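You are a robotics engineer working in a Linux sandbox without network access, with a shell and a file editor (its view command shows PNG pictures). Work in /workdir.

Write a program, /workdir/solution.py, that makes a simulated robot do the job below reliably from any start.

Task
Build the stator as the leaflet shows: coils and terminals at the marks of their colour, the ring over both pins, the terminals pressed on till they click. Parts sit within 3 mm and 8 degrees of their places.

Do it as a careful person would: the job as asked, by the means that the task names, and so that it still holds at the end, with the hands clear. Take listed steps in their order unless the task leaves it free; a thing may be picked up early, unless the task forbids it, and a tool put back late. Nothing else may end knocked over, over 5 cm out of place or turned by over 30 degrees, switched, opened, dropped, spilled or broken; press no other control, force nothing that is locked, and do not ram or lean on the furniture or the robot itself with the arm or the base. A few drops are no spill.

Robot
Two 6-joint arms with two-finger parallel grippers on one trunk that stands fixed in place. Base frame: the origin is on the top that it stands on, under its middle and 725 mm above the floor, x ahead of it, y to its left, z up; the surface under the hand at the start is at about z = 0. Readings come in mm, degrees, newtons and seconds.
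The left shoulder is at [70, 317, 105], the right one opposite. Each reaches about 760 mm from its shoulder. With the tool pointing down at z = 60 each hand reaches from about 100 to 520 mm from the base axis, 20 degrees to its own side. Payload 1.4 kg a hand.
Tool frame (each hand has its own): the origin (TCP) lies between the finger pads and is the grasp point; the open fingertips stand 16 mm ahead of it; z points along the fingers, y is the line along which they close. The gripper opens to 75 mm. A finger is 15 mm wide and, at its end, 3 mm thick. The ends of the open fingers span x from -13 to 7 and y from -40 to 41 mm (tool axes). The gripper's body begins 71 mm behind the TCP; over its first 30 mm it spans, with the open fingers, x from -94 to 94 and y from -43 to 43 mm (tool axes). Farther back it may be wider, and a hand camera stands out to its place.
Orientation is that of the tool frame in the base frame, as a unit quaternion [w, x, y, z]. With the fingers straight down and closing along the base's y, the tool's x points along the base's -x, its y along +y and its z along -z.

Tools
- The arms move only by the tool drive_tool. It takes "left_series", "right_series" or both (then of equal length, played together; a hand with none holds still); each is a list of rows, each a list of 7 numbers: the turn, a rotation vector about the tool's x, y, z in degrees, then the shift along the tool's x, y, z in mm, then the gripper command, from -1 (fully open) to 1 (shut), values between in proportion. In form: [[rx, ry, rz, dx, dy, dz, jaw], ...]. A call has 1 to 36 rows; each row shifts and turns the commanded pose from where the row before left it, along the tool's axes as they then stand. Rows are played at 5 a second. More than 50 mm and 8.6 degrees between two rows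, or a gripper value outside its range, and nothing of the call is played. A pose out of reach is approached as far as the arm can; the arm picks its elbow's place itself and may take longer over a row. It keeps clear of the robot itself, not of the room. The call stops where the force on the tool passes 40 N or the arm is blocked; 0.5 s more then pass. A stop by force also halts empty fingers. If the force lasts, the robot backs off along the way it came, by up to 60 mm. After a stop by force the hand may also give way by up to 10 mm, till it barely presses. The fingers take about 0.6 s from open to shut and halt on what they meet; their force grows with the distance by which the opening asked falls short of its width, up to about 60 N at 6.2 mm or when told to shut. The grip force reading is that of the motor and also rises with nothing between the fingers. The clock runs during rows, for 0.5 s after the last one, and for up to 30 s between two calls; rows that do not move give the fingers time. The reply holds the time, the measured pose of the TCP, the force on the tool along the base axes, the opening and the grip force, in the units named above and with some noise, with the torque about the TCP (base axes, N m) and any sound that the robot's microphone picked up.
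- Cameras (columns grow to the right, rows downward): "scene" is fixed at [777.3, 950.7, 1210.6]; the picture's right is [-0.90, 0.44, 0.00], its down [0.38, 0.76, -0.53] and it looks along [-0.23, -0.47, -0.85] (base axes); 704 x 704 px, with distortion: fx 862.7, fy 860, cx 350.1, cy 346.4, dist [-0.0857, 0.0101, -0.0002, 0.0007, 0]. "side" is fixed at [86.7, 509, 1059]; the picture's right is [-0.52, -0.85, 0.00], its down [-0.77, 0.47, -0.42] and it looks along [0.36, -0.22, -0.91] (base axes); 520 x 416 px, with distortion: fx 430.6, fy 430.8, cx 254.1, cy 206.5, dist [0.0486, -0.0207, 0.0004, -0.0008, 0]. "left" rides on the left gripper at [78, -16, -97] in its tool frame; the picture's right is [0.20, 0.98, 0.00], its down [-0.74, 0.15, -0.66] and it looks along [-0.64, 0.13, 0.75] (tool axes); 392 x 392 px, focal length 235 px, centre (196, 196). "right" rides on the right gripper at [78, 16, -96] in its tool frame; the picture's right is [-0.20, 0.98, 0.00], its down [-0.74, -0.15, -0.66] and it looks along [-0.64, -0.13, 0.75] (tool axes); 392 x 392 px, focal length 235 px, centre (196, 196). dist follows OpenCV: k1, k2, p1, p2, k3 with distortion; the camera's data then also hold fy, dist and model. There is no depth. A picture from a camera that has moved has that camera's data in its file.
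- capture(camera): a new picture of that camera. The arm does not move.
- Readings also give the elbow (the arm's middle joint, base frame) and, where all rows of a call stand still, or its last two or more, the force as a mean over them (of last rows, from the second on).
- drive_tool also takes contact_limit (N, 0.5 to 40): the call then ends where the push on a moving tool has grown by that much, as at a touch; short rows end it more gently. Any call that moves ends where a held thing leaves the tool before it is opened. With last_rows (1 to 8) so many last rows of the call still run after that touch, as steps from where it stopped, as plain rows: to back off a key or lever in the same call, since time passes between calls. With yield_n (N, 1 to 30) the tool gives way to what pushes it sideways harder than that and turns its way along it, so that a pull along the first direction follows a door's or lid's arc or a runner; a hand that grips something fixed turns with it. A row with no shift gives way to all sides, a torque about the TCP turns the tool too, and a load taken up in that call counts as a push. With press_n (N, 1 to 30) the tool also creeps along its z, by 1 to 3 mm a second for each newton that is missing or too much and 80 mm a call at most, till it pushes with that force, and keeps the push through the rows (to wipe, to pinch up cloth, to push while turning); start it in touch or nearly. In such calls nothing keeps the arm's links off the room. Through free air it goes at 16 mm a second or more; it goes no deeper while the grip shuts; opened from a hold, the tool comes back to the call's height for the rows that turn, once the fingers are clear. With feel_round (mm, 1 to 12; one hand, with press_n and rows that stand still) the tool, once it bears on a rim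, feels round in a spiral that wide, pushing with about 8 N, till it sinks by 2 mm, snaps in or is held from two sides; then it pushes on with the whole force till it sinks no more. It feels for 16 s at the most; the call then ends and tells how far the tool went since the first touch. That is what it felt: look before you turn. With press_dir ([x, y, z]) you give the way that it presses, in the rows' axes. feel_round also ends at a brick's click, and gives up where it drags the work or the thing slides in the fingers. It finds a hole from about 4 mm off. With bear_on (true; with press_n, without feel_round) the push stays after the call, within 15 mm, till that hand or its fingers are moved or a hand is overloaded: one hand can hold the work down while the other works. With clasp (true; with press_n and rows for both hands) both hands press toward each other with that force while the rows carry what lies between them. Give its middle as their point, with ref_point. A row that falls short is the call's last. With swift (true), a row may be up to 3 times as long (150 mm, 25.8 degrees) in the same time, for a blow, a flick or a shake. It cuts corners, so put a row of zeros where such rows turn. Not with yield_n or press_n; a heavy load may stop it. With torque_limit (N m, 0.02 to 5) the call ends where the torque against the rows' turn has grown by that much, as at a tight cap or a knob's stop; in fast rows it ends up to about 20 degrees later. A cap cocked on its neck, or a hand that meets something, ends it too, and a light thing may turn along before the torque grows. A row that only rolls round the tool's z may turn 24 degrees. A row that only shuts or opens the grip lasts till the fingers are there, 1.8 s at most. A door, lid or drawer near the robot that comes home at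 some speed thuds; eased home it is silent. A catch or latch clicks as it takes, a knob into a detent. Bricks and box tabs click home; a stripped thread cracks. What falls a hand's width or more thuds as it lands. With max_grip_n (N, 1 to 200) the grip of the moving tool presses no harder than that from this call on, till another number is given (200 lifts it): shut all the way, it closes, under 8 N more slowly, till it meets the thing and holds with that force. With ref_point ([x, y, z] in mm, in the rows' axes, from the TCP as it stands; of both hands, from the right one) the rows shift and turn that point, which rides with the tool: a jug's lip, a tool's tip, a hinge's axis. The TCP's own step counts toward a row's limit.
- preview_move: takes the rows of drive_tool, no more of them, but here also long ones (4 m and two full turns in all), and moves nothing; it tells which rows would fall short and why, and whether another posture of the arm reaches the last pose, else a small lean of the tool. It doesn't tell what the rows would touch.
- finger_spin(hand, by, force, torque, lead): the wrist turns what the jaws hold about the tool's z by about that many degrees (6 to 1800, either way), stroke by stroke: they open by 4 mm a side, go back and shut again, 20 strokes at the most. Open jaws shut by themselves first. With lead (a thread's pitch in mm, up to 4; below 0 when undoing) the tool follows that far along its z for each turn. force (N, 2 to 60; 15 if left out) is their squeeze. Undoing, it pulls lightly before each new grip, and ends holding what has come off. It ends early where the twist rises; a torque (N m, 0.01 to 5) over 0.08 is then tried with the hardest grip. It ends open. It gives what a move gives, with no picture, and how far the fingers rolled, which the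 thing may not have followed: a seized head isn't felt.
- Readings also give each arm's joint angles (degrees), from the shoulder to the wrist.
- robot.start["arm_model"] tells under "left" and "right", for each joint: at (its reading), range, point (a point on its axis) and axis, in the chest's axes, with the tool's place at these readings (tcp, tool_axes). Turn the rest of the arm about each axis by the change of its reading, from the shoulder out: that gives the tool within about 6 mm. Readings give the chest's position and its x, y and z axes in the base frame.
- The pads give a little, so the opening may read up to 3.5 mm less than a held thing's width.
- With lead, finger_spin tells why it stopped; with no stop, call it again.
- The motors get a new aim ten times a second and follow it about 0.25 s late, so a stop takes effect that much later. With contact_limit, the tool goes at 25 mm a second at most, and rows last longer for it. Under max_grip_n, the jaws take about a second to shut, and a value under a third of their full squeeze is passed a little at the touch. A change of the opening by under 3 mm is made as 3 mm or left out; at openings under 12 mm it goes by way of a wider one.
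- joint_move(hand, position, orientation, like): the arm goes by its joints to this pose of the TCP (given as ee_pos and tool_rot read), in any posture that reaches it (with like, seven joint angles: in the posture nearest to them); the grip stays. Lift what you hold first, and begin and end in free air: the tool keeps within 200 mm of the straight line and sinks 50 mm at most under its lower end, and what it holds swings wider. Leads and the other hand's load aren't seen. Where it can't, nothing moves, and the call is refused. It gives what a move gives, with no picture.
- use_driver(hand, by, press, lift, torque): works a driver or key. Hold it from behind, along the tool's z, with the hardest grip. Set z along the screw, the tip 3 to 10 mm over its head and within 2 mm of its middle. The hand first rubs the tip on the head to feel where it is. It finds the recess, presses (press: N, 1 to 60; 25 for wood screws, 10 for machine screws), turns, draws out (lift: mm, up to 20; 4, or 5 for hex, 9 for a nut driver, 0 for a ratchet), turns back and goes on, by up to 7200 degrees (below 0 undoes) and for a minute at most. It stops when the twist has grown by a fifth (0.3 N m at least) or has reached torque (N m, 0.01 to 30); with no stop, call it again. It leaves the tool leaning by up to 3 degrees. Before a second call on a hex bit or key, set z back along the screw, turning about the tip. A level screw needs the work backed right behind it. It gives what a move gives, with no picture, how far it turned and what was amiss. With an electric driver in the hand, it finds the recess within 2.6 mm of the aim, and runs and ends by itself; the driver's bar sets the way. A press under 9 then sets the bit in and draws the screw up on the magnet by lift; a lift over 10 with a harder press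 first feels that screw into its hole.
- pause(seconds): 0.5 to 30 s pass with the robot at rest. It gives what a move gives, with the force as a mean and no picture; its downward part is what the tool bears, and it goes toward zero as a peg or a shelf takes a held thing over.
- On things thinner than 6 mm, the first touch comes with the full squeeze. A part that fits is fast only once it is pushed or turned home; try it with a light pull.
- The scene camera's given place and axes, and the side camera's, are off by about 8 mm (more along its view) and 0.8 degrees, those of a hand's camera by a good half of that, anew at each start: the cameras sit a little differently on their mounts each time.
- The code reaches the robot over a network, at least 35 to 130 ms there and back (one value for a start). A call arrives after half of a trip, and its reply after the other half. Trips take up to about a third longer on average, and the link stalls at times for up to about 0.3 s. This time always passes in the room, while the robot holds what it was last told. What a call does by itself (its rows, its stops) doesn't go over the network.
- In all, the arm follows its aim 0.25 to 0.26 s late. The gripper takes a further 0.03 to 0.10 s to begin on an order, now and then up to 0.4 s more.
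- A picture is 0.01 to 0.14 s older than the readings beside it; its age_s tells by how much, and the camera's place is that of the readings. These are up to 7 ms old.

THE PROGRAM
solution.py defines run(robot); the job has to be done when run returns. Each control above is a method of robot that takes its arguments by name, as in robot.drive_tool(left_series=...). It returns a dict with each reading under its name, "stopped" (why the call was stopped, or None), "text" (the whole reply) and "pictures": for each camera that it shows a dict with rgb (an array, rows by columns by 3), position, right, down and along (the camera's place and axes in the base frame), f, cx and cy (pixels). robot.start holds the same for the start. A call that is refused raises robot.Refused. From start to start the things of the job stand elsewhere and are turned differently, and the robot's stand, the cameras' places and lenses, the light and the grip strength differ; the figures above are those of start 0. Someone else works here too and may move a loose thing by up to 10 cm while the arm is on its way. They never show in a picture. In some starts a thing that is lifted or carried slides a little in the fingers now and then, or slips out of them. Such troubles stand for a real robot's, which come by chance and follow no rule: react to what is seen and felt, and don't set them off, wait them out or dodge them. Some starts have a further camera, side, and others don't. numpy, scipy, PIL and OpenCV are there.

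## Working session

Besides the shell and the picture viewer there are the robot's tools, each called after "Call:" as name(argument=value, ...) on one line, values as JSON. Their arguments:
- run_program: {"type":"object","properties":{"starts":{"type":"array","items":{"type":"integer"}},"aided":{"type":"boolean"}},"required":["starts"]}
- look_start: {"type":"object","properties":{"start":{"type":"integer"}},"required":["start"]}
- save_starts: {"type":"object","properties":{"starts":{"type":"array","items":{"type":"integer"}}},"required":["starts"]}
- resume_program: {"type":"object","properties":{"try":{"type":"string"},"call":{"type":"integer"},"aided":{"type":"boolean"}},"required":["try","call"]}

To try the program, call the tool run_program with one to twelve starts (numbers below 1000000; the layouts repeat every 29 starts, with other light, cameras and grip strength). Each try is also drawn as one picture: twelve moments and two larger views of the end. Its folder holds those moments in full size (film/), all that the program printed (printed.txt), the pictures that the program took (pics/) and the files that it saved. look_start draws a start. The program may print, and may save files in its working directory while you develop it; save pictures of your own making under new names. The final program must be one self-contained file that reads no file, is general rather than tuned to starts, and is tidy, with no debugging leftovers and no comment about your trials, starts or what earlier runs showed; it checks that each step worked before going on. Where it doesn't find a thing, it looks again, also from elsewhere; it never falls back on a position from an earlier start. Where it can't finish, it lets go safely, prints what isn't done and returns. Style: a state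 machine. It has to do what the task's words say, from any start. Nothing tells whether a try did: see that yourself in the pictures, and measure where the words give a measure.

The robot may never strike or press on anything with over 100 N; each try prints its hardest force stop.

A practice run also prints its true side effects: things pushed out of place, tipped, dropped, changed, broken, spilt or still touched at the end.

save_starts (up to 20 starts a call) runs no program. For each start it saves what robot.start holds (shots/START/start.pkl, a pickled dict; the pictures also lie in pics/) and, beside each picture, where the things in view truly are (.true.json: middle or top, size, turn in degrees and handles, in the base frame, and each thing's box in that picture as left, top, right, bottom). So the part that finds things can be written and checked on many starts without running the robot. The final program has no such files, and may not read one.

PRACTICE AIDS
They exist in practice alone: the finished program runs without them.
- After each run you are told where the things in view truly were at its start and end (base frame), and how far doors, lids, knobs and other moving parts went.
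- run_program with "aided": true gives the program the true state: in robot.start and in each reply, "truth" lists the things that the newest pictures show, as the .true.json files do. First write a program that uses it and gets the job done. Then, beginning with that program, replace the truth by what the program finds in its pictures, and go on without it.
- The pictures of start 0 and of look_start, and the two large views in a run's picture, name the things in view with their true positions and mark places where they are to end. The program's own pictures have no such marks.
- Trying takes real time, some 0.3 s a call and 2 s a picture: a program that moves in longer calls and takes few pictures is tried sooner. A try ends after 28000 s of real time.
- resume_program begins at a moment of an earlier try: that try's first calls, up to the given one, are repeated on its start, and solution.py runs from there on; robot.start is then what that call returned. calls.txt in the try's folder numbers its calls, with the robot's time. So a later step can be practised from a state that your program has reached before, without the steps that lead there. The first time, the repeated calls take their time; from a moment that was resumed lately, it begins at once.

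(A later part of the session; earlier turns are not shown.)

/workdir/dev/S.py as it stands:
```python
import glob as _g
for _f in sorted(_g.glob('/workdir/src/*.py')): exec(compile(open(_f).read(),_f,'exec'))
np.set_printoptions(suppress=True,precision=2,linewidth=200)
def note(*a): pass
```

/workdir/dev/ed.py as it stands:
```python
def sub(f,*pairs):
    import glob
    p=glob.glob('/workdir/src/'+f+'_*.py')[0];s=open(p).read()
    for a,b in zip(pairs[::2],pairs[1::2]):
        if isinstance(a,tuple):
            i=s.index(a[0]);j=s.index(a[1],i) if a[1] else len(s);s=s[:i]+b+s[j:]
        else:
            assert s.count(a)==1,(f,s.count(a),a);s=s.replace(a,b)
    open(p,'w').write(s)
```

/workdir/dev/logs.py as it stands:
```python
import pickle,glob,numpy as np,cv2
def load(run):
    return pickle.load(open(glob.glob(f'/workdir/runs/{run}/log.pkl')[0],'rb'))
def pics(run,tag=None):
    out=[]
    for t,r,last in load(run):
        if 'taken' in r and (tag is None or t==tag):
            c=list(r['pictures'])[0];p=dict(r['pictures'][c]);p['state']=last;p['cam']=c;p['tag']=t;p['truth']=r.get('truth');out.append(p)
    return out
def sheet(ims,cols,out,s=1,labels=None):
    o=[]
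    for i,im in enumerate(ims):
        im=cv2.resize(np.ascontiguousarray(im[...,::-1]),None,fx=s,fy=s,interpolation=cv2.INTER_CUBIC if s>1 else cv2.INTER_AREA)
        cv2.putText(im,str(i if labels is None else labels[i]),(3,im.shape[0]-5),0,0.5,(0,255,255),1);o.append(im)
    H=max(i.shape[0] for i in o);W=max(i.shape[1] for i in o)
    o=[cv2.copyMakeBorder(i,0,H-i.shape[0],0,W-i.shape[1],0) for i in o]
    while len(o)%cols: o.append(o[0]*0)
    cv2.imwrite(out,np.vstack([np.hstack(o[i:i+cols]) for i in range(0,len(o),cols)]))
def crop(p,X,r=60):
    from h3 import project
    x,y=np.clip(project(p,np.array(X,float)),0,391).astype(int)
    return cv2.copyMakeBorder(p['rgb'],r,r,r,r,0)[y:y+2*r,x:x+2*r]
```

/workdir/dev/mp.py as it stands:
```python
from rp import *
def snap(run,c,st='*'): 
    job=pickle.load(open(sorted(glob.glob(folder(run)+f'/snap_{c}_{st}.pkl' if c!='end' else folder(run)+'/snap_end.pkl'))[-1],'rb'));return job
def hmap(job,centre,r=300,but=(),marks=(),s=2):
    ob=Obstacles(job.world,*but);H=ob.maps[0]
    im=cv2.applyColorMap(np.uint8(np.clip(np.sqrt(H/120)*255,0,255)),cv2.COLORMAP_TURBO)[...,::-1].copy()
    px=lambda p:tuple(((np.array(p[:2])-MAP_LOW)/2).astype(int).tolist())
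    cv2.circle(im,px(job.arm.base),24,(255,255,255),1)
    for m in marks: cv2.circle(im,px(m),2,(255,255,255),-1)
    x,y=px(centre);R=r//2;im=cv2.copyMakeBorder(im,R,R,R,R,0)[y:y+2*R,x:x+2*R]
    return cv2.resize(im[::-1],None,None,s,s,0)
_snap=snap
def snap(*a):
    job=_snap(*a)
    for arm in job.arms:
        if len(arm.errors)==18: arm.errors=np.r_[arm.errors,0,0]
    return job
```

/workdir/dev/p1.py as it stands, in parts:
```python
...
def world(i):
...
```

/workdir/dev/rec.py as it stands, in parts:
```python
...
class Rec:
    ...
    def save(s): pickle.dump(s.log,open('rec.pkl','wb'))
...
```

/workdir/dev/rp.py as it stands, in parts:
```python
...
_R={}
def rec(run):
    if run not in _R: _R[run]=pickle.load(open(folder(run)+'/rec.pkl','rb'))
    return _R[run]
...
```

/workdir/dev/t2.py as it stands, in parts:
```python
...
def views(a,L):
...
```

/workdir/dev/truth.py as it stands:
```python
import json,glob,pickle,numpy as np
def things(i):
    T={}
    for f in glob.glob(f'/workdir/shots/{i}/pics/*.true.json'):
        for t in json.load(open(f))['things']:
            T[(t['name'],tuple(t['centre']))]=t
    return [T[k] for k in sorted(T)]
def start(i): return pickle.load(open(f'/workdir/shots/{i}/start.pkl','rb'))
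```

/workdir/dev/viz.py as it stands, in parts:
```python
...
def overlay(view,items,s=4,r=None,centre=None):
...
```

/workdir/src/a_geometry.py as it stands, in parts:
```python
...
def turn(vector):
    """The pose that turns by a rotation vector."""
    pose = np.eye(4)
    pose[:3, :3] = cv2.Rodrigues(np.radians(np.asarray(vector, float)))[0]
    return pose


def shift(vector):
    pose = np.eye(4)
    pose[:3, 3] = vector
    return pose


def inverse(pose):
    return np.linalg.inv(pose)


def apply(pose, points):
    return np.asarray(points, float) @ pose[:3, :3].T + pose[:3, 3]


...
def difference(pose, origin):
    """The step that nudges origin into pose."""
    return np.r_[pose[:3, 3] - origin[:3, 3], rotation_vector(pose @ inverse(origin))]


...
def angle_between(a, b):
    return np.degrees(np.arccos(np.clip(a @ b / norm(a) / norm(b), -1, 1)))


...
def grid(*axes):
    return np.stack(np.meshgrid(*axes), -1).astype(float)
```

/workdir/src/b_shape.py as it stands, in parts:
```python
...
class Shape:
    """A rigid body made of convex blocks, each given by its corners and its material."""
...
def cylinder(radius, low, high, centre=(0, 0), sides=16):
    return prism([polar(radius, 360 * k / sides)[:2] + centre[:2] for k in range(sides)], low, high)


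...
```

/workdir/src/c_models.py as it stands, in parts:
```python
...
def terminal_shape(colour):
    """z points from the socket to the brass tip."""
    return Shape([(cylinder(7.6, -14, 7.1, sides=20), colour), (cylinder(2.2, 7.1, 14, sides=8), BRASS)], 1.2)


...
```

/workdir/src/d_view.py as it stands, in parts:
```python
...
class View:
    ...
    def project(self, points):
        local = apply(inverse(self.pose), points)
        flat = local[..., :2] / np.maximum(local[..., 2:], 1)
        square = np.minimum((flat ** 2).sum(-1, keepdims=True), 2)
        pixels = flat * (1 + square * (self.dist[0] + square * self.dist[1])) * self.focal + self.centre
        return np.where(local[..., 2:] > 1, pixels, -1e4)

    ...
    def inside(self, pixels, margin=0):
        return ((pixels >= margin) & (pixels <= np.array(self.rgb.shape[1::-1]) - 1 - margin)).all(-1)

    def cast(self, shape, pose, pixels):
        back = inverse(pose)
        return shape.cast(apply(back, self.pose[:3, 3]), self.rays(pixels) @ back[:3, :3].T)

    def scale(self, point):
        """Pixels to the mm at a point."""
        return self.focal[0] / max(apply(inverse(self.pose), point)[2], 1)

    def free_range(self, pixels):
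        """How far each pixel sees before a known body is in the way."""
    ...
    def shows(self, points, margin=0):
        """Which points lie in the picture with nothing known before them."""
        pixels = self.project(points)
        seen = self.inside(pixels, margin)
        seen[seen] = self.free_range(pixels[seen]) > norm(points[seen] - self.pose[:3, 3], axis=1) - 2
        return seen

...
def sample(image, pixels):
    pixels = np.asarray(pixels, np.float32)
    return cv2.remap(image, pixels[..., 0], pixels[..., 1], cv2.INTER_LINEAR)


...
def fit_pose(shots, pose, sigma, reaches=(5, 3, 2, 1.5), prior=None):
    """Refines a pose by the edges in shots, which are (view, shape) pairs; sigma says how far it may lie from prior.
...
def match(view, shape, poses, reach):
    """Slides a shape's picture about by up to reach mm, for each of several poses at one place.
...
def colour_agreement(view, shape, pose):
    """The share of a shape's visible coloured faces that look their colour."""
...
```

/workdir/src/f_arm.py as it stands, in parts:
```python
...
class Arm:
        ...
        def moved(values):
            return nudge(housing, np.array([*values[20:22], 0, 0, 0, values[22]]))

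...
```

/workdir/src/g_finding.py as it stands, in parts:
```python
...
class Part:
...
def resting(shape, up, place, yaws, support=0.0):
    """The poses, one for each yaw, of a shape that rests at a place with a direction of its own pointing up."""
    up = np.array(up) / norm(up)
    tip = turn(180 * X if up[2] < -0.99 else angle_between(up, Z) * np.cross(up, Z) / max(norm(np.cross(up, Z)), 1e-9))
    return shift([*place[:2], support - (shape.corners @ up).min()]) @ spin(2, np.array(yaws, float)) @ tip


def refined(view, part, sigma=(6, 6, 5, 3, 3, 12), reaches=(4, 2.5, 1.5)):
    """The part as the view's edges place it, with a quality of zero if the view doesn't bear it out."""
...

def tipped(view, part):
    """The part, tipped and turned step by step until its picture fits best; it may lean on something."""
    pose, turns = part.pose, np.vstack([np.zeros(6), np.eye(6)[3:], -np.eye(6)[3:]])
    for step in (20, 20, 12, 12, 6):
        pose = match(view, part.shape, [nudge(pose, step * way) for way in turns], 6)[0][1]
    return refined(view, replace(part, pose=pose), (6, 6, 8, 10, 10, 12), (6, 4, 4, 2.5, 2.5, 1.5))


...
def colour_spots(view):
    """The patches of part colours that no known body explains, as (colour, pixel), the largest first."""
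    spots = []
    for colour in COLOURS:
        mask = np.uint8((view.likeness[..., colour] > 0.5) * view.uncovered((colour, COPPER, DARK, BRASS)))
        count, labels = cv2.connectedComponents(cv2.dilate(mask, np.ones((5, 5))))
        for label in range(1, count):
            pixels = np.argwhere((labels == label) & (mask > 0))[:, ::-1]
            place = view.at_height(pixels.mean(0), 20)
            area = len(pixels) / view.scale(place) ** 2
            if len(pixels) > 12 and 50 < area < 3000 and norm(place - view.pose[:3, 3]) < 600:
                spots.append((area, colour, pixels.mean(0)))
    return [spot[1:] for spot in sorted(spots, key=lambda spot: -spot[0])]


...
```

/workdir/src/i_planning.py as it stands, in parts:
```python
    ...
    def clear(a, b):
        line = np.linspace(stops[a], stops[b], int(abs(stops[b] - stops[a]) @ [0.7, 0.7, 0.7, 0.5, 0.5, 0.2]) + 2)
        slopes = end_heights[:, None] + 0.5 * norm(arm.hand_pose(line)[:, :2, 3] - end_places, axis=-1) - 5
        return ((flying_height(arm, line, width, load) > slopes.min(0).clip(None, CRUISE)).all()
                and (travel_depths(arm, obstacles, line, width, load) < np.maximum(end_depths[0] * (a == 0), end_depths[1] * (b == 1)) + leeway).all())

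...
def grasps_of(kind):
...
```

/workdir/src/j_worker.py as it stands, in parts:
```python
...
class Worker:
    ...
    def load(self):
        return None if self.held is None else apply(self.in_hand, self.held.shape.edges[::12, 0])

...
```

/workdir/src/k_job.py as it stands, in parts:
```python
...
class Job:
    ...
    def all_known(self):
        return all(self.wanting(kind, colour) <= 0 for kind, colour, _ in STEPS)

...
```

```bash
cd /workdir/dev; python3 - <<'E'
from ed import sub
sub('i',"            strokes += [(gains.max(), steps[gains.argmax()])] * (gains.max() > 0)\n","            strokes += [(gains.max(), steps[gains.argmax()])] if gains.max() > 0 else []\n")
sub('h',"scale > max(0.6, 0.8 * part.detail):","scale > max(0.6, 0.8 * part.detail * part.sure):",
'''            part.kind, part.pose, part.detail, part.quality, part.sure = found.kind, found.pose, found.detail, found.quality, found.sure
''','''            part.sure = found.sure or part.sure and found.kind == part.kind and norm(found.place - part.place) < 15
            part.kind, part.pose, part.detail, part.quality = found.kind, found.pose, found.detail, found.quality
''')
sub('j',"            found = other if other.quality > 1.3 * found.quality + 10 else found\n",
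"            found = other if other.quality > max(1.3 * found.quality + 10, 0.55 * self.hold_quality) else found\n",
"            self.in_hand = found.pose\n","            self.in_hand, self.hold_quality = found.pose, max(self.hold_quality, found.quality)\n",
"        self.in_hand = np.eye(4)\n","        self.in_hand, self.hold_quality = np.eye(4), 0.0\n",
'''        self.held, self.in_hand = part, inverse(grasp.pose)
        gap = apply(inverse(arm.pose), move.hand[:3, 3]) * [1, 0, 1]
        self.in_hand = shift(gap) @ self.in_hand
''','''        gap = apply(inverse(arm.pose), move.hand[:3, 3]) * [1, 0, 1]
        self.held, self.in_hand, self.hold_quality = part, shift(gap) @ inverse(grasp.pose), 0.0
''')
sub('k','''        if self.effort > PATIENCE:
            return self.give_up
''','''        if self.effort > PATIENCE:
            return self.give_up
        if self.all_known():
            world.lost = []
''',"if not parts or world.lost and not self.all_known():","if not parts or world.lost:")
E
python3 p1.py 1 2 5 8 14 16 21 23 28; grep -n -B3 -A3 "STOPPED" ../runs/024_start0/log.txt | grep -B3 -A3 -v -E "as much as was asked|^[0-9]+-|^--" | cut -c1-220 | head -40; grep -E "felt" -B4 -A1 ../runs/024_start0/log.txt | head -30 | cut -c1-150
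```

```text
1 0 0 3 s9 3 0 0 s16 s10 1 s10 1 1 1 s6 1 s6 1 | d120,l34,z2 s5 0 | s11 s7 1 | s7 1 | s7 1 9s
2 0 3 s6 0 s7 3 0 0 1 s9 1 1 1 1 1 | d119,l29,z2 2 | s11 s7 1 | s7 1 | s12 s7 1 6s
5 0 0 s8 1 s7 3 0 0 1 1 1 1 s5 1 s6 1 | 2 | s7 1 | d70,l62,z13 d70,l45,z2 s17 s7 1 | s12 s7 1 6s
8 0 0 3 3 0 0 1 s6 1 1 1 1 s5 1 | d119,l29,z2 s7 0 | s8 1 | s7 1 | s7 1 6s
14 0 0 3 s7 3 0 0 1 s6 1 1 1 1 s5 1 | d120,l45,z2 s7 0 | 1 | s11 s7 1 | s11 s7 1 7s
16 0 0 2 3 0 1 1 s5 1 1 1 1 s7 1 | 0 | s15 s7 1 | d70,l29,z2 s7 1 | s12 s7 1 5s
21 0 0 3 3 0 0 s8 1 s6 1 1 1 1 s5 1 | d120,l29,z2 1 | s7 1 | s11 s7 1 | 1 5s
23 0 0 s5 1 s7 3 0 0 1 s5 1 1 1 s5 1 s5 1 | 2 | s7 1 | d70,l42,z2 s13 s7 1 | s12 s7 1 7s
28 0 0 s6 1 s8 3 0 0 1 s9 1 1 1 s5 1 s9 1 | 3 | s7 1 | d70,l42,z5 s7 1 | s7 1 6s
412-[644 805s p127] hold 24.33 [ -1.    0.2  -0.1  -0.  -14.1  -0. ] 13.60
413:[647 808s p127] STOPPED stopped in row 3 (left hand): the force on the tool changed by as much as was asked; the commanded pose now li [-0.4  0.1  0.4]
414-[647 808s p127] set down True [-0.3 -1.3 16.3 -0.1  0.4 -0.2] [-0.4  0.1  0.4]
415:[649 810s p127] STOPPED a posture is barred [0.1 0.5 0. ]
416-[651 811s p128] STATE fetch
417-[655 814s p129] take yellow terminal [357.7 415.9   7.6] [ 1.  0. -0.] -165.09 48.32 grasp 9 None 7.31 [  8.4 -17.5 -66.6 -16.4   0.9  13.2]
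418-[658 817s p130] take yellow terminal [357.3 417.3   7.6] [ 1. -0. -0.] 23.90 62.02 grasp 9 None 5.79 [-0.4  1.4  0.  -0.1  0.3  1.2]
--
477:[733 938s p140] STOPPED stopped in row 5 (left hand): the force on the tool changed by as much as was asked; the commanded pose now li [0.1 0.  0.4]
478-[733 938s p140] in [-0.1  0.4 12.   0.2 -0.   0.1]
479-[734 940s p140] leant [ 0.1 -1.2 11.6 -0.4 -0.1  0.2]
480:[735 946s p140] STOPPED stopped in row 2 (left hand): it sank and bears again, or is held from two sides; the commanded pose is now th [ 0.2  0.1 -0.5]
481-[735 946s p140] felt [ 4.3  0.2  5.6 -0.3  0.   0.3]
482-[736 949s p140] pressed [ 4.5 -0.5  4.3 -1.9 -0.5 -0.2] 0
483-[737 951s p140] pressed [ 4.7 -0.4  1.3 -3.2 -1.2 -0.2] 0
[707 871s p138] lined up [-0.5 -0.5 17.2 -0.2 -0.4 -0.1]
[709 874s p138] STOPPED stopped in row 5 (left hand): the force on the tool changed by as much as was asked; the commanded pose now li [-0.4 -0.1  0.1
[709 874s p138] in [-0.2  0.3 12.4 -0.5 -0.3  0.1]
[710 875s p138] leant [-0.  -0.2 12.1 -0.4 -0.2  0.1]
[711 892s p138] felt [-0.6 -0.6 11.2 -1.7 -1.   0.2]
[713 896s p138]   settle [ 0.6 -0.9 -5.5  0.4  0.3 -0.1]
--
[716 900s p139] lined up [ 0.1 -0.4 12.4  0.5  0.4 -0.2]
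[718 902s p139] STOPPED stopped in row 4 (left hand): the force on the tool changed by as much as was asked; the commanded pose now li [-1.   0.3 -0.4
[718 902s p139] in [-0.1  1.  12.8  0.1  0.2  0.3]
[719 904s p139] leant [-0.   0.4 12.4  0.2  0.3  0.4]
[720 921s p139] felt [ 0.5 -0.6 11.6  1.4  1.1  0.9]
[723 924s p139]   settle [  3.1   1.6 -11.8   1.1   0.5  -0.3]
--
[733 938s p140] STOPPED stopped in row 5 (left hand): the force on the tool changed by as much as was asked; the commanded pose now li [0.1 0.  0.4]
[733 938s p140] in [-0.1  0.4 12.   0.2 -0.   0.1]
[734 940s p140] leant [ 0.1 -1.2 11.6 -0.4 -0.1  0.2]
[735 946s p140] STOPPED stopped in row 2 (left hand): it sank and bears again, or is held from two sides; the commanded pose is now th [ 0.2  0.1 -0.5
[735 946s p140] felt [ 4.3  0.2  5.6 -0.3  0.   0.3]
[736 949s p140] pressed [ 4.5 -0.5  4.3 -1.9 -0.5 -0.2] 0
--
[857 1077s p162] lined up [ 0.1 -0.6 16.2  0.   0.2 -0.2]
[859 1079s p162] STOPPED stopped in row 5 (left hand): the force on the tool changed by as much as was asked; the commanded pose now li [-1.5 -0.3 -0.
[859 1079s p162] in [-0.1  0.8 15.4 -0.9 -0.1 -0. ]
[860 1080s p162] leant [ 0.1  0.7 14.5 -0.9 -0.1 -0. ]
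[861 1097s p162] felt [-0.1  0.1 14.  -1.4 -0.2 -0.3]
[863 1100s p162]   settle [ 0.5 -0.5 -3.1  0.1  0.1  0.5]
--
[1038 1328s p198] lined up [-0.5  0.7 15.9  0.3  0.3  0. ]
[1040 1329s p198] STOPPED stopped in row 4 (left hand): the force on the tool changed by as much as was asked; the commanded pose now li [ 0.2 -0.3  0/workdir/src/h_world.py:109: RuntimeWarning: overflow encountered in multiply
  return GROUND_CELL * cv2.distanceTransform(top, cv2.DIST_L2, 5)
```

```bash
cd /workdir/dev; ./lg 024_start0 625 780 "settle|lower|STATE fetch|survey" | sed 's/: it sank.*now th//' ; python3 - <<'E'
from ed import sub
sub('h',"        return GROUND_CELL * cv2.distanceTransform(top, cv2.DIST_L2, 5)","        return GROUND_CELL * cv2.distanceTransform(top, cv2.DIST_L2, 5).clip(0, 100)")
E
```

```text
[627 787s p124] take yellow terminal [346.9 439.6   7.6] [ 1. -0.  0.] 64.18 85.80 grasp 4 None 7.31 [-10.    4.4   0.   -0.1 -46.   -0.5]
[630 790s p125] take yellow terminal [347.9 440.    7.6] [ 1. -0.  0.] 73.19 48.06 grasp 4 None 5.77 [ 1.1  0.4  0.  -0.1 -0.   0.4]
[637 798s p125] shut 14.00 59.9 [-2.2 -0.2  3. ]
[640 800s p126] hold 45.24 [-2.2  0.3 -0.   0.1 -0.3  0.1] 13.60
[640 800s p126] in hand [-0.2  0.3  0.3  0.1 -0.3  0.1]
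[640 800s p126] STATE set_down
[644 805s p127] hold 24.33 [ -1.    0.2  -0.1  -0.  -14.1  -0. ] 13.60
[647 808s p127] STOPPED row 3 (left hand) [-0.4  0.1  0.4]
[647 808s p127] set down True [-0.3 -1.3 16.3 -0.1  0.4 -0.2] [-0.4  0.1  0.4]
[649 810s p127] STOPPED a posture is barred [0.1 0.5 0. ]
[655 814s p129] take yellow terminal [357.7 415.9   7.6] [ 1.  0. -0.] -165.09 48.32 grasp 9 None 7.31 [  8.4 -17.5 -66.6 -16.4   0.9  13.2]
[658 817s p130] take yellow terminal [357.3 417.3   7.6] [ 1. -0. -0.] 23.90 62.02 grasp 9 None 5.79 [-0.4  1.4  0.  -0.1  0.3  1.2]
[664 824s p130] shut 13.60 59.8 [2.  0.7 2. ]
[667 826s p131] hold 37.98 [ 2.3  0.1  0.1 -0.  -0.5 -0. ] 13.60
[667 826s p131] in hand [ 2.3  0.1  0.5 -0.  -0.5 -0. ]
[667 826s p131] STATE set_down
[671 832s p132] hold 41.65 [ 0.2 -0.1 -0.1 -0.   0.4  0. ] 13.60
[674 835s p132] STOPPED row 3 (left hand) [0.1 0.3 0.4]
[674 835s p132] set down True [-3.   0.3  7.2  0.4  0.2 -0.1] [0.1 0.3 0.4]
[679 840s p133] take yellow terminal [344.8 437.8  21.2] [0. 0. 1.] 118.63 71.94 grasp 1 1 0.55 [ 1.  -5.2 -0.7 42.  23.9 -1.5]
[683 845s p134] take yellow terminal [347.3 435.8  14. ] [0. 0. 1.] 124.65 51.82 grasp 1 1 -1.00 [ 2.2 -1.6 -7.2 -2.1 -1.4 -4. ]
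[689 852s p134] shut 14.00 59.7 [-0.9  0.1  0.3]
[692 853s p135] hold 31.40 [-1.9  1.  -0.2 -0.1 14.3  0. ] 14.00
[692 853s p135] in hand [-2.2  1.  -0.3 -0.1 14.3  0. ]
[692 853s p135] STATE fit_terminal
[696 857s p136] hold 30.87 [-0.2  0.1 -0.  -0.   0.3  0. ] 14.00
[696 857s p136] housing [-1.5 -1.3  0.1  0.   0.2 -0.1]
[699 860s p137] hold 24.60 [-0.   0.   0.  -0.  -0.2  0. ] 14.00
[699 860s p137] housing [-1.2 -1.1  0.   0.   0.2 -0.1]
[699 860s p137] lined up [-0.6  0.4 17.6  0.1  0.1 -0. ]
[701 862s p137] STOPPED row 5 (left hand) [ 0.7 -0.5 -0.5]
[701 862s p137] in [-0.   1.6 11.9  0.5  0.2  0.2]
[702 864s p137] leant [-0.2 -0.3 11.6  0.   0.1  0.1]
[707 871s p138] hold 0.00 [-0.  -0.1  0.   0.   0.1  0. ] 14.00
[707 871s p138] housing [-1.  -1.3 -0.1  0.1  0.1 -0.1]
[707 871s p138] lined up [-0.5 -0.5 17.2 -0.2 -0.4 -0.1]
[709 874s p138] STOPPED row 5 (left hand) [-0.4 -0.1  0.1]
[709 874s p138] in [-0.2  0.3 12.4 -0.5 -0.3  0.1]
[710 875s p138] leant [-0.  -0.2 12.1 -0.4 -0.2  0.1]
[711 892s p138] felt [-0.6 -0.6 11.2 -1.7 -1.   0.2]
[716 900s p139] hold 0.00 [ 0.1  0.   0.   0.1 -0.1 -0. ] 13.60
[716 900s p139] housing [-1.4 -1.6 -0.5  0.1  0.2 -0.1]
[716 900s p139] lined up [ 0.1 -0.4 12.4  0.5  0.4 -0.2]
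[718 902s p139] STOPPED row 4 (left hand) [-1.   0.3 -0.4]
[718 902s p139] in [-0.1  1.  12.8  0.1  0.2  0.3]
[719 904s p139] leant [-0.   0.4 12.4  0.2  0.3  0.4]
[720 921s p139] felt [ 0.5 -0.6 11.6  1.4  1.1  0.9]
[727 929s p140] hold 21.94 [  1.4   0.4  -0.5  -0.  -12.5  -0. ] 13.60
[727 929s p140] housing [-1.  -1.5 -0.3  0.1  0.1 -0. ]
[731 937s p140] lined up [-0.2 -0.3 15.7  0.1  0.  -0. ]
[733 938s p140] STOPPED row 5 (left hand) [0.1 0.  0.4]
[733 938s p140] in [-0.1  0.4 12.   0.2 -0.   0.1]
[734 940s p140] leant [ 0.1 -1.2 11.6 -0.4 -0.1  0.2]
[735 946s p140] STOPPED row 2 (left hand) [ 0.2  0.1 -0.5]
[735 946s p140] felt [ 4.3  0.2  5.6 -0.3  0.   0.3]
[736 949s p140] pressed [ 4.5 -0.5  4.3 -1.9 -0.5 -0.2] 0
[737 951s p140] pressed [ 4.7 -0.4  1.3 -3.2 -1.2 -0.2] 0
[738 953s p140] pressed [ 7.3  0.2 -4.2 -3.8 -2.5  0. ] 0
[741 955s p140] STATE check_seat
[742 955s p141] MEASURE yellow terminal [ 0.   0.  -1.3  0.2 -0.2  0. ] [0, 0, 0, 0]
[746 958s p142] MEASURE yellow terminal [ 0.5 -0.  -5.2  0.1  0.9 -0. ] [0, 0, 0, 0]
[746 958s p142] STATE search
[751 962s p145] take yellow terminal [303.2 300.    7.6] [ 1. -0.  0.] -130.44 53.45 grasp 19 None 12.91 [  5.7  56.  -55.  -43.1 -16.8  24.3]
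[754 965s p146] take yellow terminal [304.1 299.    7.6] [ 1. -0.  0.] -128.27 61.66 grasp 19 None 13.37 [ 0.9 -1.   0.  -0.   0.   0.6]
[761 973s p146] shut 13.60 60.3 [-0.1  0.8  4.5]
[764 975s p147] hold 53.79 [-0.2 -0.1  0.  -0.   1.4 -0. ] 13.60
[764 975s p147] in hand [ 1.2 -0.1  0.7 -0.   1.4 -0. ]
[764 975s p147] STATE set_down
[768 981s p148] hold 55.44 [-0.2  0.1  0.1  0.   0.1  0. ] 13.60
[772 984s p148] set down False [ 0.6  0.1  0.4  0.1 -0.6  0.1] [-0.3  0.5  3.9]
[777 989s p149] take yellow terminal [347.4 435.4   7.6] [ 1. -0.  0.] -23.56 73.07 grasp 15 None 11.30 [ -3.1   3.8   4.8 -22.9 -13.2   0.2]
[780 995s p150] take yellow terminal [348.6 435.4   7.6] [ 1. -0.  0.] -18.06 85.84 grasp 15 None 9.77 [ 1.2  0.   0.  -0.  -0.   0.3]
```

```bash
cd /workdir/dev; cat t2.py | head -30; cat viz.py; cat > t.py <<'E'
from mp import *
run='024_start0'
L=rec(run);caps=[i for i,x in enumerate(L) if x[0]=='capture']
job=snap(run,692,'fit_terminal');arm=job.arm;w=job.worker
V=views(arm,L)
ims=[]
g=grasps_of('terminal')[1]
for p in (135,136,137,138,139,140,159,160,161,162,163,171):
    v=V[p];own=v.moved(inverse(v.hand));part=Part('terminal',YELLOW if p<170 else RED,inverse(g.pose))
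    f=refined(own,part,HOLD_SPREADS['terminal'],(6,4,2.5,1.5))
    pose,share,length=fit_pose([(own,part.shape)],part.pose,HOLD_SPREADS['terminal'],(6,4,2.5,1.5))
    print(p,round(f.quality),difference(f.pose,part.pose).round(1),round(share,2),round(length),round(colour_agreement(own,part.shape,pose),2),own.scale(pose[:3,3]))
    im=overlay(own,[(part.shape,f.pose)],5);c=(own.project(f.place)*5).astype(int)
    raw=cv2.resize(np.uint8(v.rgb),None,None,5,5,cv2.INTER_CUBIC)
    ims.append(np.vstack([x[c[1]-150:c[1]+150,c[0]-130:c[0]+130] for x in (raw,np.asarray(im))]))
save(ims,6)
E
python3 t.py
```

```text
from viz import *
import S,pickle,glob,sys
from logs import sheet
def load(run,snap='end'):
    d=glob.glob(f'/workdir/runs/{run}*')[0];job=pickle.load(open(glob.glob(d+f'/snap_{snap}*.pkl')[0],'rb'));L=pickle.load(open(d+'/rec.pkl','rb'))
    return job,L
def views(a,L):
    V=[None];width=75
    for n,k,r in L:
        if n=='capture':
            v=View(list(r['pictures'].values())[0])
            if k['camera']==a.side: v.joints,v.width=solve_joints(a.base,v.pose@inverse(a.mount)),width;a.placed(v)
            V.append(v)
        elif a.side+'_width' in r: width=r[a.side+'_width']
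    return V
from S import *
def overlay(view,items,s=4,r=None,centre=None):
    im=cv2.resize(np.clip((view.rgb/255)**0.8*255,0,255).astype(np.uint8),None,fx=s,fy=s,interpolation=cv2.INTER_CUBIC)
    for shape,pose in items:
        _,px,*_=visible_edges(view,shape,pose)
        for u in px: cv2.circle(im,tuple(((u+.5)*s*4-2).astype(int)),3,(0,255,255),-1,cv2.LINE_AA,2)
    if r:
        c=view.project(items[0][1][:3,3] if centre is None else centre);x,y=(np.clip(c,0,391)*s).astype(int);R=int(r*s)
        im=cv2.copyMakeBorder(im,R,R,R,R,0)[y:y+2*R,x:x+2*R]
    return im
def fitdims(make,d0,shots,free,sigma,rounds=(3,2,2,1.5,1.5),wprior=0.3,verbose=True):
    """shots: list of dict(views=[(view,arg)],pose,prior); make(dims,arg)->blocks"""
    d=dict(d0)
    for reach in rounds:
        H=np.diag(np.full(len(free),wprior**2));g=H@np.array([d0[k]-d[k] for k in free]);tot=[]
        cache={}
        def get(arg):
            if arg not in cache:
                sh=Shape(make(d,arg));dv=[]
                for k in free:
                    e=dict(d);e[k]+=0.01;dv.append([(np.array(b[0],float)-a[0])/0.01 for a,b in zip(sh.blocks,make(e,arg))])
                # per-edge-sample derivative
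                P=[];D=[]
                for bi,((c,_),hull) in enumerate(zip(sh.blocks,sh.hulls)):
                    for face,nb in enumerate(hull.neighbors):
                        for opp,other in enumerate(nb):
                            n=hull.equations[[face,other],:3]
                            if other>face and n[0]@n[1]<0.9999:
                                i,j=np.delete(hull.simplices[face],opp);cnt=max(1,round(norm(c[j]-c[i])/sh.spacing))
                                for k in range(cnt):
                                    t=(k+.5)/cnt;P.append(c[i]+(c[j]-c[i])*t);D.append([v[bi][i]*(1-t)+v[bi][j]*t for v in dv])
                from scipy.spatial import cKDTree
                cache[arg]=(sh,cKDTree(P),np.array(D))
            return cache[arg]
        for s in shots:
            s['pose'],share,L=fit_pose([(v,get(a)[0]) for v,a in s['views']],s['pose'],s.get('sigma',sigma),(reach,),s['prior']);s['share']=share
            if share<0.25: continue
            n=6+len(free);M=np.zeros((n,n));b=np.zeros(n);M[:6,:6]=np.diag(1/np.array(s.get('sigma',sigma),float)**2);b[:6]=M[:6,:6]@difference(s['prior'],s['pose']);pose=s['pose']
            for view,a in s['views']:
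                sh,tree,D=get(a);pts,nm,pl,w,_=measure_edges(view,sh,pose,reach)
                if not len(pts): continue
                W=apply(pose,pts);l=apply(inverse(view.pose),W);e=pl-(view.project(W)*nm).sum(1);sc=nm*view.focal/l[:,2:]
                gr=np.c_[sc,-(sc*l[:,:2]).sum(1)/l[:,2]]@view.pose[:3,:3].T
                J=np.c_[gr,np.radians(np.cross(W-pose[:3,3],gr)),np.einsum('nfk,nk->nf',D[tree.query(pts)[1]],gr@pose[:3,:3])]
                t=w/(1+(e/(reach*.5))**2)**2/0.5;M+=J.T@(J*t[:,None]);b+=J.T@(t*e)
            K=M[6:,:6]@np.linalg.inv(M[:6,:6]);H+=M[6:,6:]-K@M[:6,6:];g+=b[6:]-K@b[:6];tot.append(share)
        x=np.linalg.solve(H,g)*1.3
        for k,v in zip(free,x): d[k]+=v
    sd=np.sqrt(np.diag(np.linalg.inv(H)))
    if verbose: print(len(tot),'/',len(shots),'share %.2f'%np.mean(tot),' '.join('%s=%.2f(%.2f)'%(k,d[k],s) for k,s in zip(free,sd)))
    return d
135 0 [-1.   0.5 -0.1 -0.1  1.2  0. ] 0.47 37 0.98 1.7000672023152634
136 0 [-0.8  0.8 -0.1 -0.1  1.1  0. ] 0.44 34 0.98 1.7010247801706828
137 0 [-1.3  0.3 -0.1 -0.   0.1  0. ] 0.35 28 0.97 1.6977590682535515
138 0 [-1.1  0.5 -0.1 -0.1  0.9 -0. ] 0.38 31 0.97 1.6993763472949217
139 0 [-1.1  0.4 -0.1 -0.1  0.1 -0. ] 0.25 20 0.97 1.6991456420282836
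140 0 [-0.9  0.9 -0.1  0.1  0.8  0. ] 0.43 35 0.98 1.700547931348144
159 54 [-1.   0.2 -0.1  0.1  0.6  0. ] 0.84 66 0.97 1.7003408801698954
160 48 [-1.   0.2 -0.1 -0.1  0.6 -0. ] 0.79 62 0.97 1.6999304003500886
161 0 [-1.1  0.3 -0.  -0.   0.6 -0. ] 0.5 39 0.96 1.6996900802415442
162 0 [-1.1  0.3 -0.1  0.   0.6  0. ] 0.52 42 0.97 1.699795480485505
163 29 [-1.1  0.3 -0.   0.   0.6  0. ] 0.63 50 0.91 1.6994102392646901
171 41 [-0.9  0.2  0.   0.2 -0.1 -0. ] 0.76 59 0.92 1.7008776621797197
```

View /workdir/v/a.png

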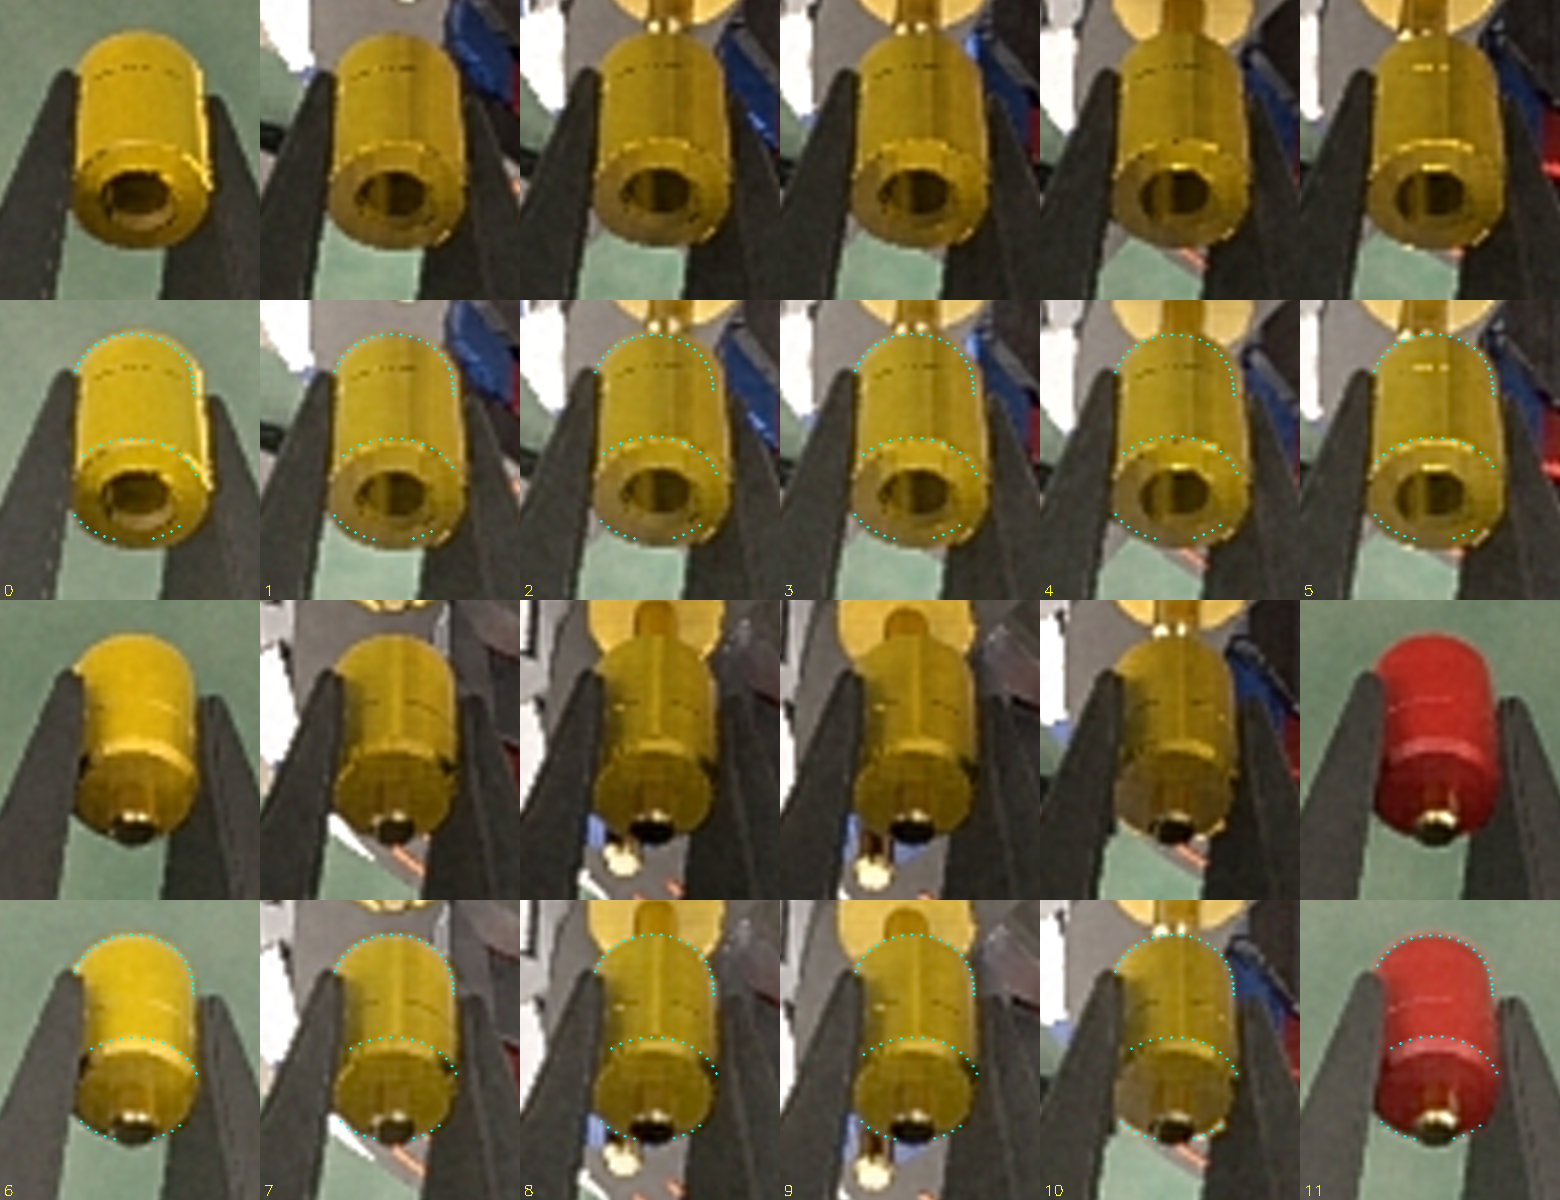

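```bash
cd /workdir/dev; cat truth.py; ls ../runs/024_start0 | grep -v snap; ls -d ../runs/0[12]*; cat > t.py <<'E'
from mp import *
import truth
out=[]
for d in sorted(glob.glob('/workdir/runs/02[0-4]*')):
    run=d.split('/')[-1];k=int(run.split('start')[1])
    if not os.path.exists(d+'/snap_end.pkl') or run[:3] in('022','023'): continue
    try: job=snap(run,'end')
    except Exception as e: print(run,e);continue
    arm=job.arm;V=views(arm,rec(run));n=0
    for t in truth.things(k):
        if not t['name'].endswith('terminal'): continue
        c=['red','yellow','blue'].index(t['name'].split()[0]);p=Part('terminal',c,None);x=np.array(t['centre'])
        p.pose=resting(p.shape,X if x[2]<10 else Z,x,[t['yaw']+180])[0]
        for i,v in enumerate(V):
            if v is None or not hasattr(v,'joints') or v.scale(x)<0.55 or not v.shows(x[None],12)[0]: continue
            f=refined(v,replace(p,pose=match(v,p.shape,[p.pose],14)[0][1]))
            if f.quality and norm(f.place-x)<15:
                v.__dict__.pop('likeness');v.rgb=np.uint8(v.rgb);out.append((run,i,c,v,f.pose,f.quality));n+=1;v.rgb=np.float32(v.rgb)
    print(run,n);_R={};import rp;rp._R.clear()
for o in out: o[3].__dict__.pop('likeness',None);o[3].rgb=np.uint8(o[3].rgb);o[3].bodies=[]
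pickle.dump(out,open('ends.pkl','wb'))
E
python3 t.py
```

```text
import json,glob,pickle,numpy as np
def things(i):
    T={}
    for f in glob.glob(f'/workdir/shots/{i}/pics/*.true.json'):
        for t in json.load(open(f))['things']:
            T[(t['name'],tuple(t['centre']))]=t
    return [T[k] for k in sorted(T)]
def start(i): return pickle.load(open(f'/workdir/shots/{i}/start.pkl','rb'))
calls.txt
film
film.png
log.txt
pics
printed.txt
rec.pkl
solution.py
../runs/020_start0
../runs/020_start1
../runs/020_start3
../runs/020_start7
../runs/021_start0
../runs/021_start1
../runs/021_start3
../runs/021_start7
../runs/022_start3
../runs/023_start3
../runs/024_start0
../runs/024_start1
../runs/024_start21
../runs/024_start7
020_start0 9
020_start1 1
020_start3 0
020_start7 1
021_start0 37
021_start3 6
021_start7 34
024_start0 29
024_start1 3
024_start21 12
024_start7 61
```

```bash
cd /workdir/dev; python3 - <<'E'
from ed import sub
sub('c','''    """z points from the socket to the brass tip."""
    return Shape([(cylinder(7.6, -14, 7.1, sides=20), colour), (cylinder(2.2, 7.1, 14, sides=8), BRASS)], 1.2)''',
'''    """z points from the socket's mouth to the brass tip."""
    return Shape([(cylinder(7.6, -14, 7.1, sides=20), colour), (cylinder(2.2, 7.1, 14, sides=8), BRASS),
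                  (cylinder(3.4, -14.02, -13, sides=12), BRASS)], 1.2)''')
sub('g','def tipped(view, part):','''END_FOR_END = shift(-7 * Z) @ turn(180 * Y)


def tip_evidence(view, part):
    """How much better patches of even colour explain a terminal's two ends as it is posed than end for end."""
    span = np.arange(-20, 20.1, 0.4) * view.scale(part.place)
    pixels = (view.project(apply(part.pose, -3.5 * Z)) + grid(span, span)).reshape(-1, 2)
    casts = [view.cast(part.shape, pose, pixels) for pose in (part.pose, part.pose @ END_FOR_END)]
    brass = np.uint8((casts[0][1] == BRASS) | (casts[1][1] == BRASS)).reshape(len(span), -1)
    keep = cv2.dilate(brass, np.ones((11, 11))).ravel() > 0
    keep &= view.inside(pixels) & (view.free_range(pixels) > norm(part.place - view.pose[:3, 3]) - 10)
    if keep.sum() < 50:
        return 0.0
    ends = norm(pixels[keep, None] - view.project(apply(part.pose, [9 * Z, -16 * Z])), axis=-1).argmin(1)
    colours = np.log(sample(view.rgb, pixels[keep, None])[:, 0] + 30)
    colours -= 0.6 * colours.mean(1, keepdims=True)
    misfits = []
    for _, materials, normals in casts:
        patches = (2 * materials + abs(normals[:, 2]).round())[keep] + 20 * ends
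        misfits.append(sum(colours[patches == patch].var(0).sum() * (patches == patch).sum() for patch in set(patches)))
    return np.log(misfits[1] / misfits[0])


def tipped(view, part):''')
E
cat > t.py <<'E'
from mp import *
D=pickle.load(open('ends.pkl','rb'));R=[]
for run,i,c,v,pose,q in D:
    v.rgb=np.float32(v.rgb);p=Part('terminal',c,pose)
    e=tip_evidence(v,p)
    f=refined(v,replace(p,pose=pose@END_FOR_END));e2=-tip_evidence(v,f)
    R.append((c,v.scale(pose[:3,3]),angle_between(pose[:3,2],v.pose[:3,3]-pose[:3,3]),q,f.quality,e,e2))
R=np.array(R)
for c in range(3):
    r=R[R[:,0]==c];print(c,len(r),'edge wrong',(r[:,4]>r[:,3]).sum(),'wrong',(r[:,5]<0).sum(),(r[:,6]<0).sum(),np.percentile(r[:,5],[0,5,25,50,90]),np.percentile(r[:,6],[0,5,25,50,90]))
bad=np.argsort(R[:,5:].min(1))[:18];ims=[]
for k in bad:
    run,i,c,v,pose,q=D[k];print(run,i,R[k]);s=7/v.scale(pose[:3,3])
    im=overlay(v,[(terminal_shape(c),pose)],s);x,y=(v.project(pose[:3,3])*s).astype(int)+150
    im=cv2.copyMakeBorder(im,150,150,150,150,0)[y-130:y+130,x-130:x+130].copy();u=(v.project(apply(pose,14*Z))*s).astype(int)+150-[x-130,y-130];cv2.circle(im,tuple(u.tolist()),3,(255,0,255),-1);ims.append(im)
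save(ims,6)
E
python3 t.py
```

```text
0 104 edge wrong 87 wrong 94 94 [-0.95 -0.61 -0.2  -0.16 -0.  ] [-0.94 -0.58 -0.2  -0.14 -0.01]
1 35 edge wrong 32 wrong 34 34 [-0.84 -0.62 -0.51 -0.41 -0.09] [-0.64 -0.6  -0.43 -0.38 -0.11]
2 54 edge wrong 46 wrong 50 50 [-0.89 -0.75 -0.43 -0.33 -0.02] [-0.77 -0.71 -0.45 -0.34 -0.03]
024_start7 139 [ 0.    1.58 69.35 81.   84.51 -0.95 -0.94]
024_start0 175 [  2.     1.61 157.95  49.04  62.3   -0.89  -0.7 ]
024_start0 17 [  1.     0.93 134.3   52.58  62.21  -0.84  -0.62]
021_start0 33 [  2.     1.04 139.83  46.86  60.05  -0.78  -0.77]
021_start0 32 [  2.     1.04 140.58  46.34  57.01  -0.77  -0.73]
024_start7 51 [ 0.    1.36 74.05 71.83 77.06 -0.75 -0.73]
024_start0 122 [  0.     1.65  63.57 113.75 119.12  -0.74  -0.73]
024_start7 50 [ 0.    1.44 74.99 78.1  82.51 -0.74 -0.71]
024_start0 40 [  2.     1.03 139.52  46.34  58.17  -0.73  -0.71]
021_start0 19 [  2.     1.01 123.64  43.6   54.44  -0.72  -0.69]
024_start0 121 [  0.     1.7   69.82  93.31 102.85  -0.71  -0.68]
024_start0 39 [  2.     1.04 139.72  46.82  58.68  -0.7   -0.67]
021_start7 83 [  1.     0.88 130.23  37.07  39.63  -0.62  -0.64]
021_start0 47 [  1.     0.98 137.01  54.55  62.05  -0.62  -0.17]
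020_start0 17 [ 0.    1.02 60.1  65.82 70.65 -0.62 -0.59]
024_start21 39 [ 1.    1.29 63.91 50.66 56.76 -0.58 -0.6 ]
024_start0 29 [  1.     0.84 137.31  44.49  54.31  -0.57  -0.34]
024_start0 54 [  1.     0.96 135.66  52.86  58.9   -0.57  -0.23]
```

View /workdir/v/a.png

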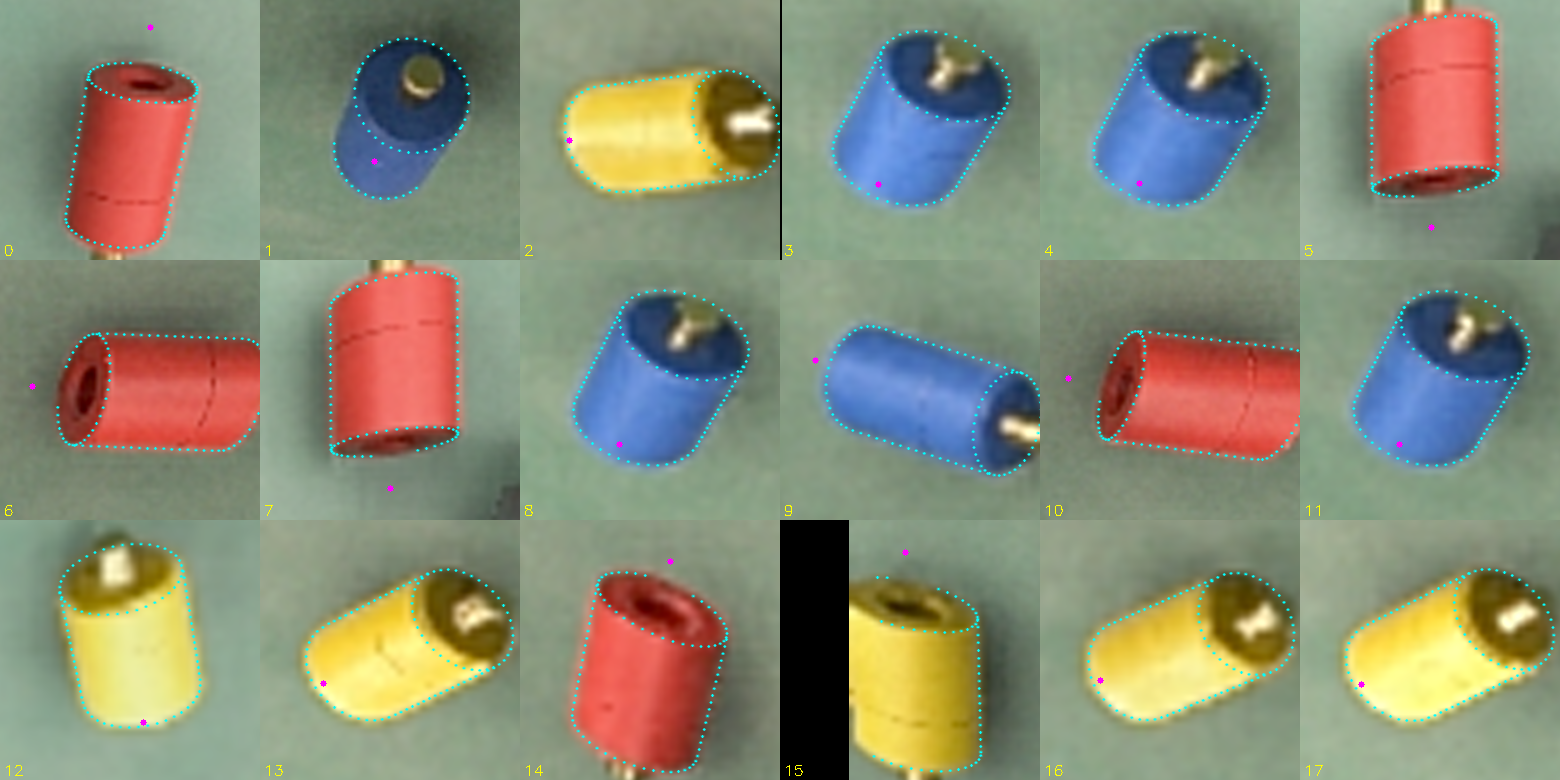

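```bash
cd /workdir/dev; sed -i "s/\[t\['yaw'\]+180\]/[t['yaw']]/" p1.py; python3 - <<'E'
import pickle
from S import *
D=pickle.load(open('ends.pkl','rb'))
pickle.dump([(r,i,c,v,p@END_FOR_END,q) for r,i,c,v,p,q in D],open('ends.pkl','wb'))
E
sed -i 's/\[:18\]/[:24]/' t.py; python3 t.py
```

```text
0 104 edge wrong 62 wrong 9 8 [-0.07 -0.    0.12  0.16  0.46] [-0.08 -0.01  0.11  0.15  0.47]
1 35 edge wrong 30 wrong 1 0 [-0.02  0.05  0.26  0.38  0.58] [0.01 0.07 0.19 0.33 0.51]
2 54 edge wrong 46 wrong 4 5 [-0.08 -0.02  0.14  0.32  0.66] [-0.08 -0.02  0.13  0.35  0.61]
021_start7 30 [ 0.    1.48 77.92 64.3  63.85 -0.07 -0.08]
021_start0 163 [ 2.    0.82 91.56 13.59  6.33 -0.08 -0.08]
024_start21 40 [ 2.    0.87 69.71  7.52 10.19 -0.02 -0.05]
021_start0 19 [ 0.    1.17 82.3  55.56 59.26 -0.03 -0.05]
021_start7 31 [ 0.    1.44 76.86 62.52 64.91 -0.03 -0.03]
021_start7 73 [ 2.    0.94 80.76 41.6  42.48 -0.03 -0.02]
021_start0 76 [ 0.    1.15 81.4  57.86 59.62 -0.   -0.03]
021_start7 71 [ 2.    1.06 78.83 40.89 41.06 -0.02 -0.02]
024_start21 45 [  1.     0.89 134.19  61.81  62.47  -0.02   0.01]
021_start3 29 [  0.     0.94 113.25   2.9    2.91  -0.01  -0.01]
024_start21 33 [ 2.    0.86 92.64 22.29 22.29  0.02 -0.01]
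021_start3 28 [  0.     0.95 113.69   2.79   0.    -0.    -0.01]
020_start1 7 [ 0.    0.61 86.88  8.85 10.14  0.   -0.01]
024_start7 31 [ 0.    1.38 81.73 63.78 64.66 -0.   -0.  ]
020_start7 9 [  0.     0.78 123.24  15.54  16.3   -0.     0.02]
024_start7 62 [  0.     0.76 144.53  37.84  39.51  -0.     0.  ]
024_start7 15 [ 2.    1.11 89.76 31.94 32.04  0.07  0.  ]
021_start7 9 [  0.     0.78 117.88  12.05  18.46   0.01   0.  ]
024_start7 138 [ 0.    1.04 71.   28.1  25.35  0.02  0.03]
021_start3 107 [ 2.    0.73 24.5   9.48 10.    0.02  0.02]
021_start7 60 [ 2.    1.07 81.6  41.67 40.98  0.03  0.02]
024_start7 32 [ 0.    1.32 81.37 61.23 61.69  0.03  0.05]
021_start0 177 [ 0.    1.03 76.94 42.31 38.69  0.03  0.03]
024_start0 120 [ 1.    1.09 84.22 56.23 49.72  0.03  0.04]
```

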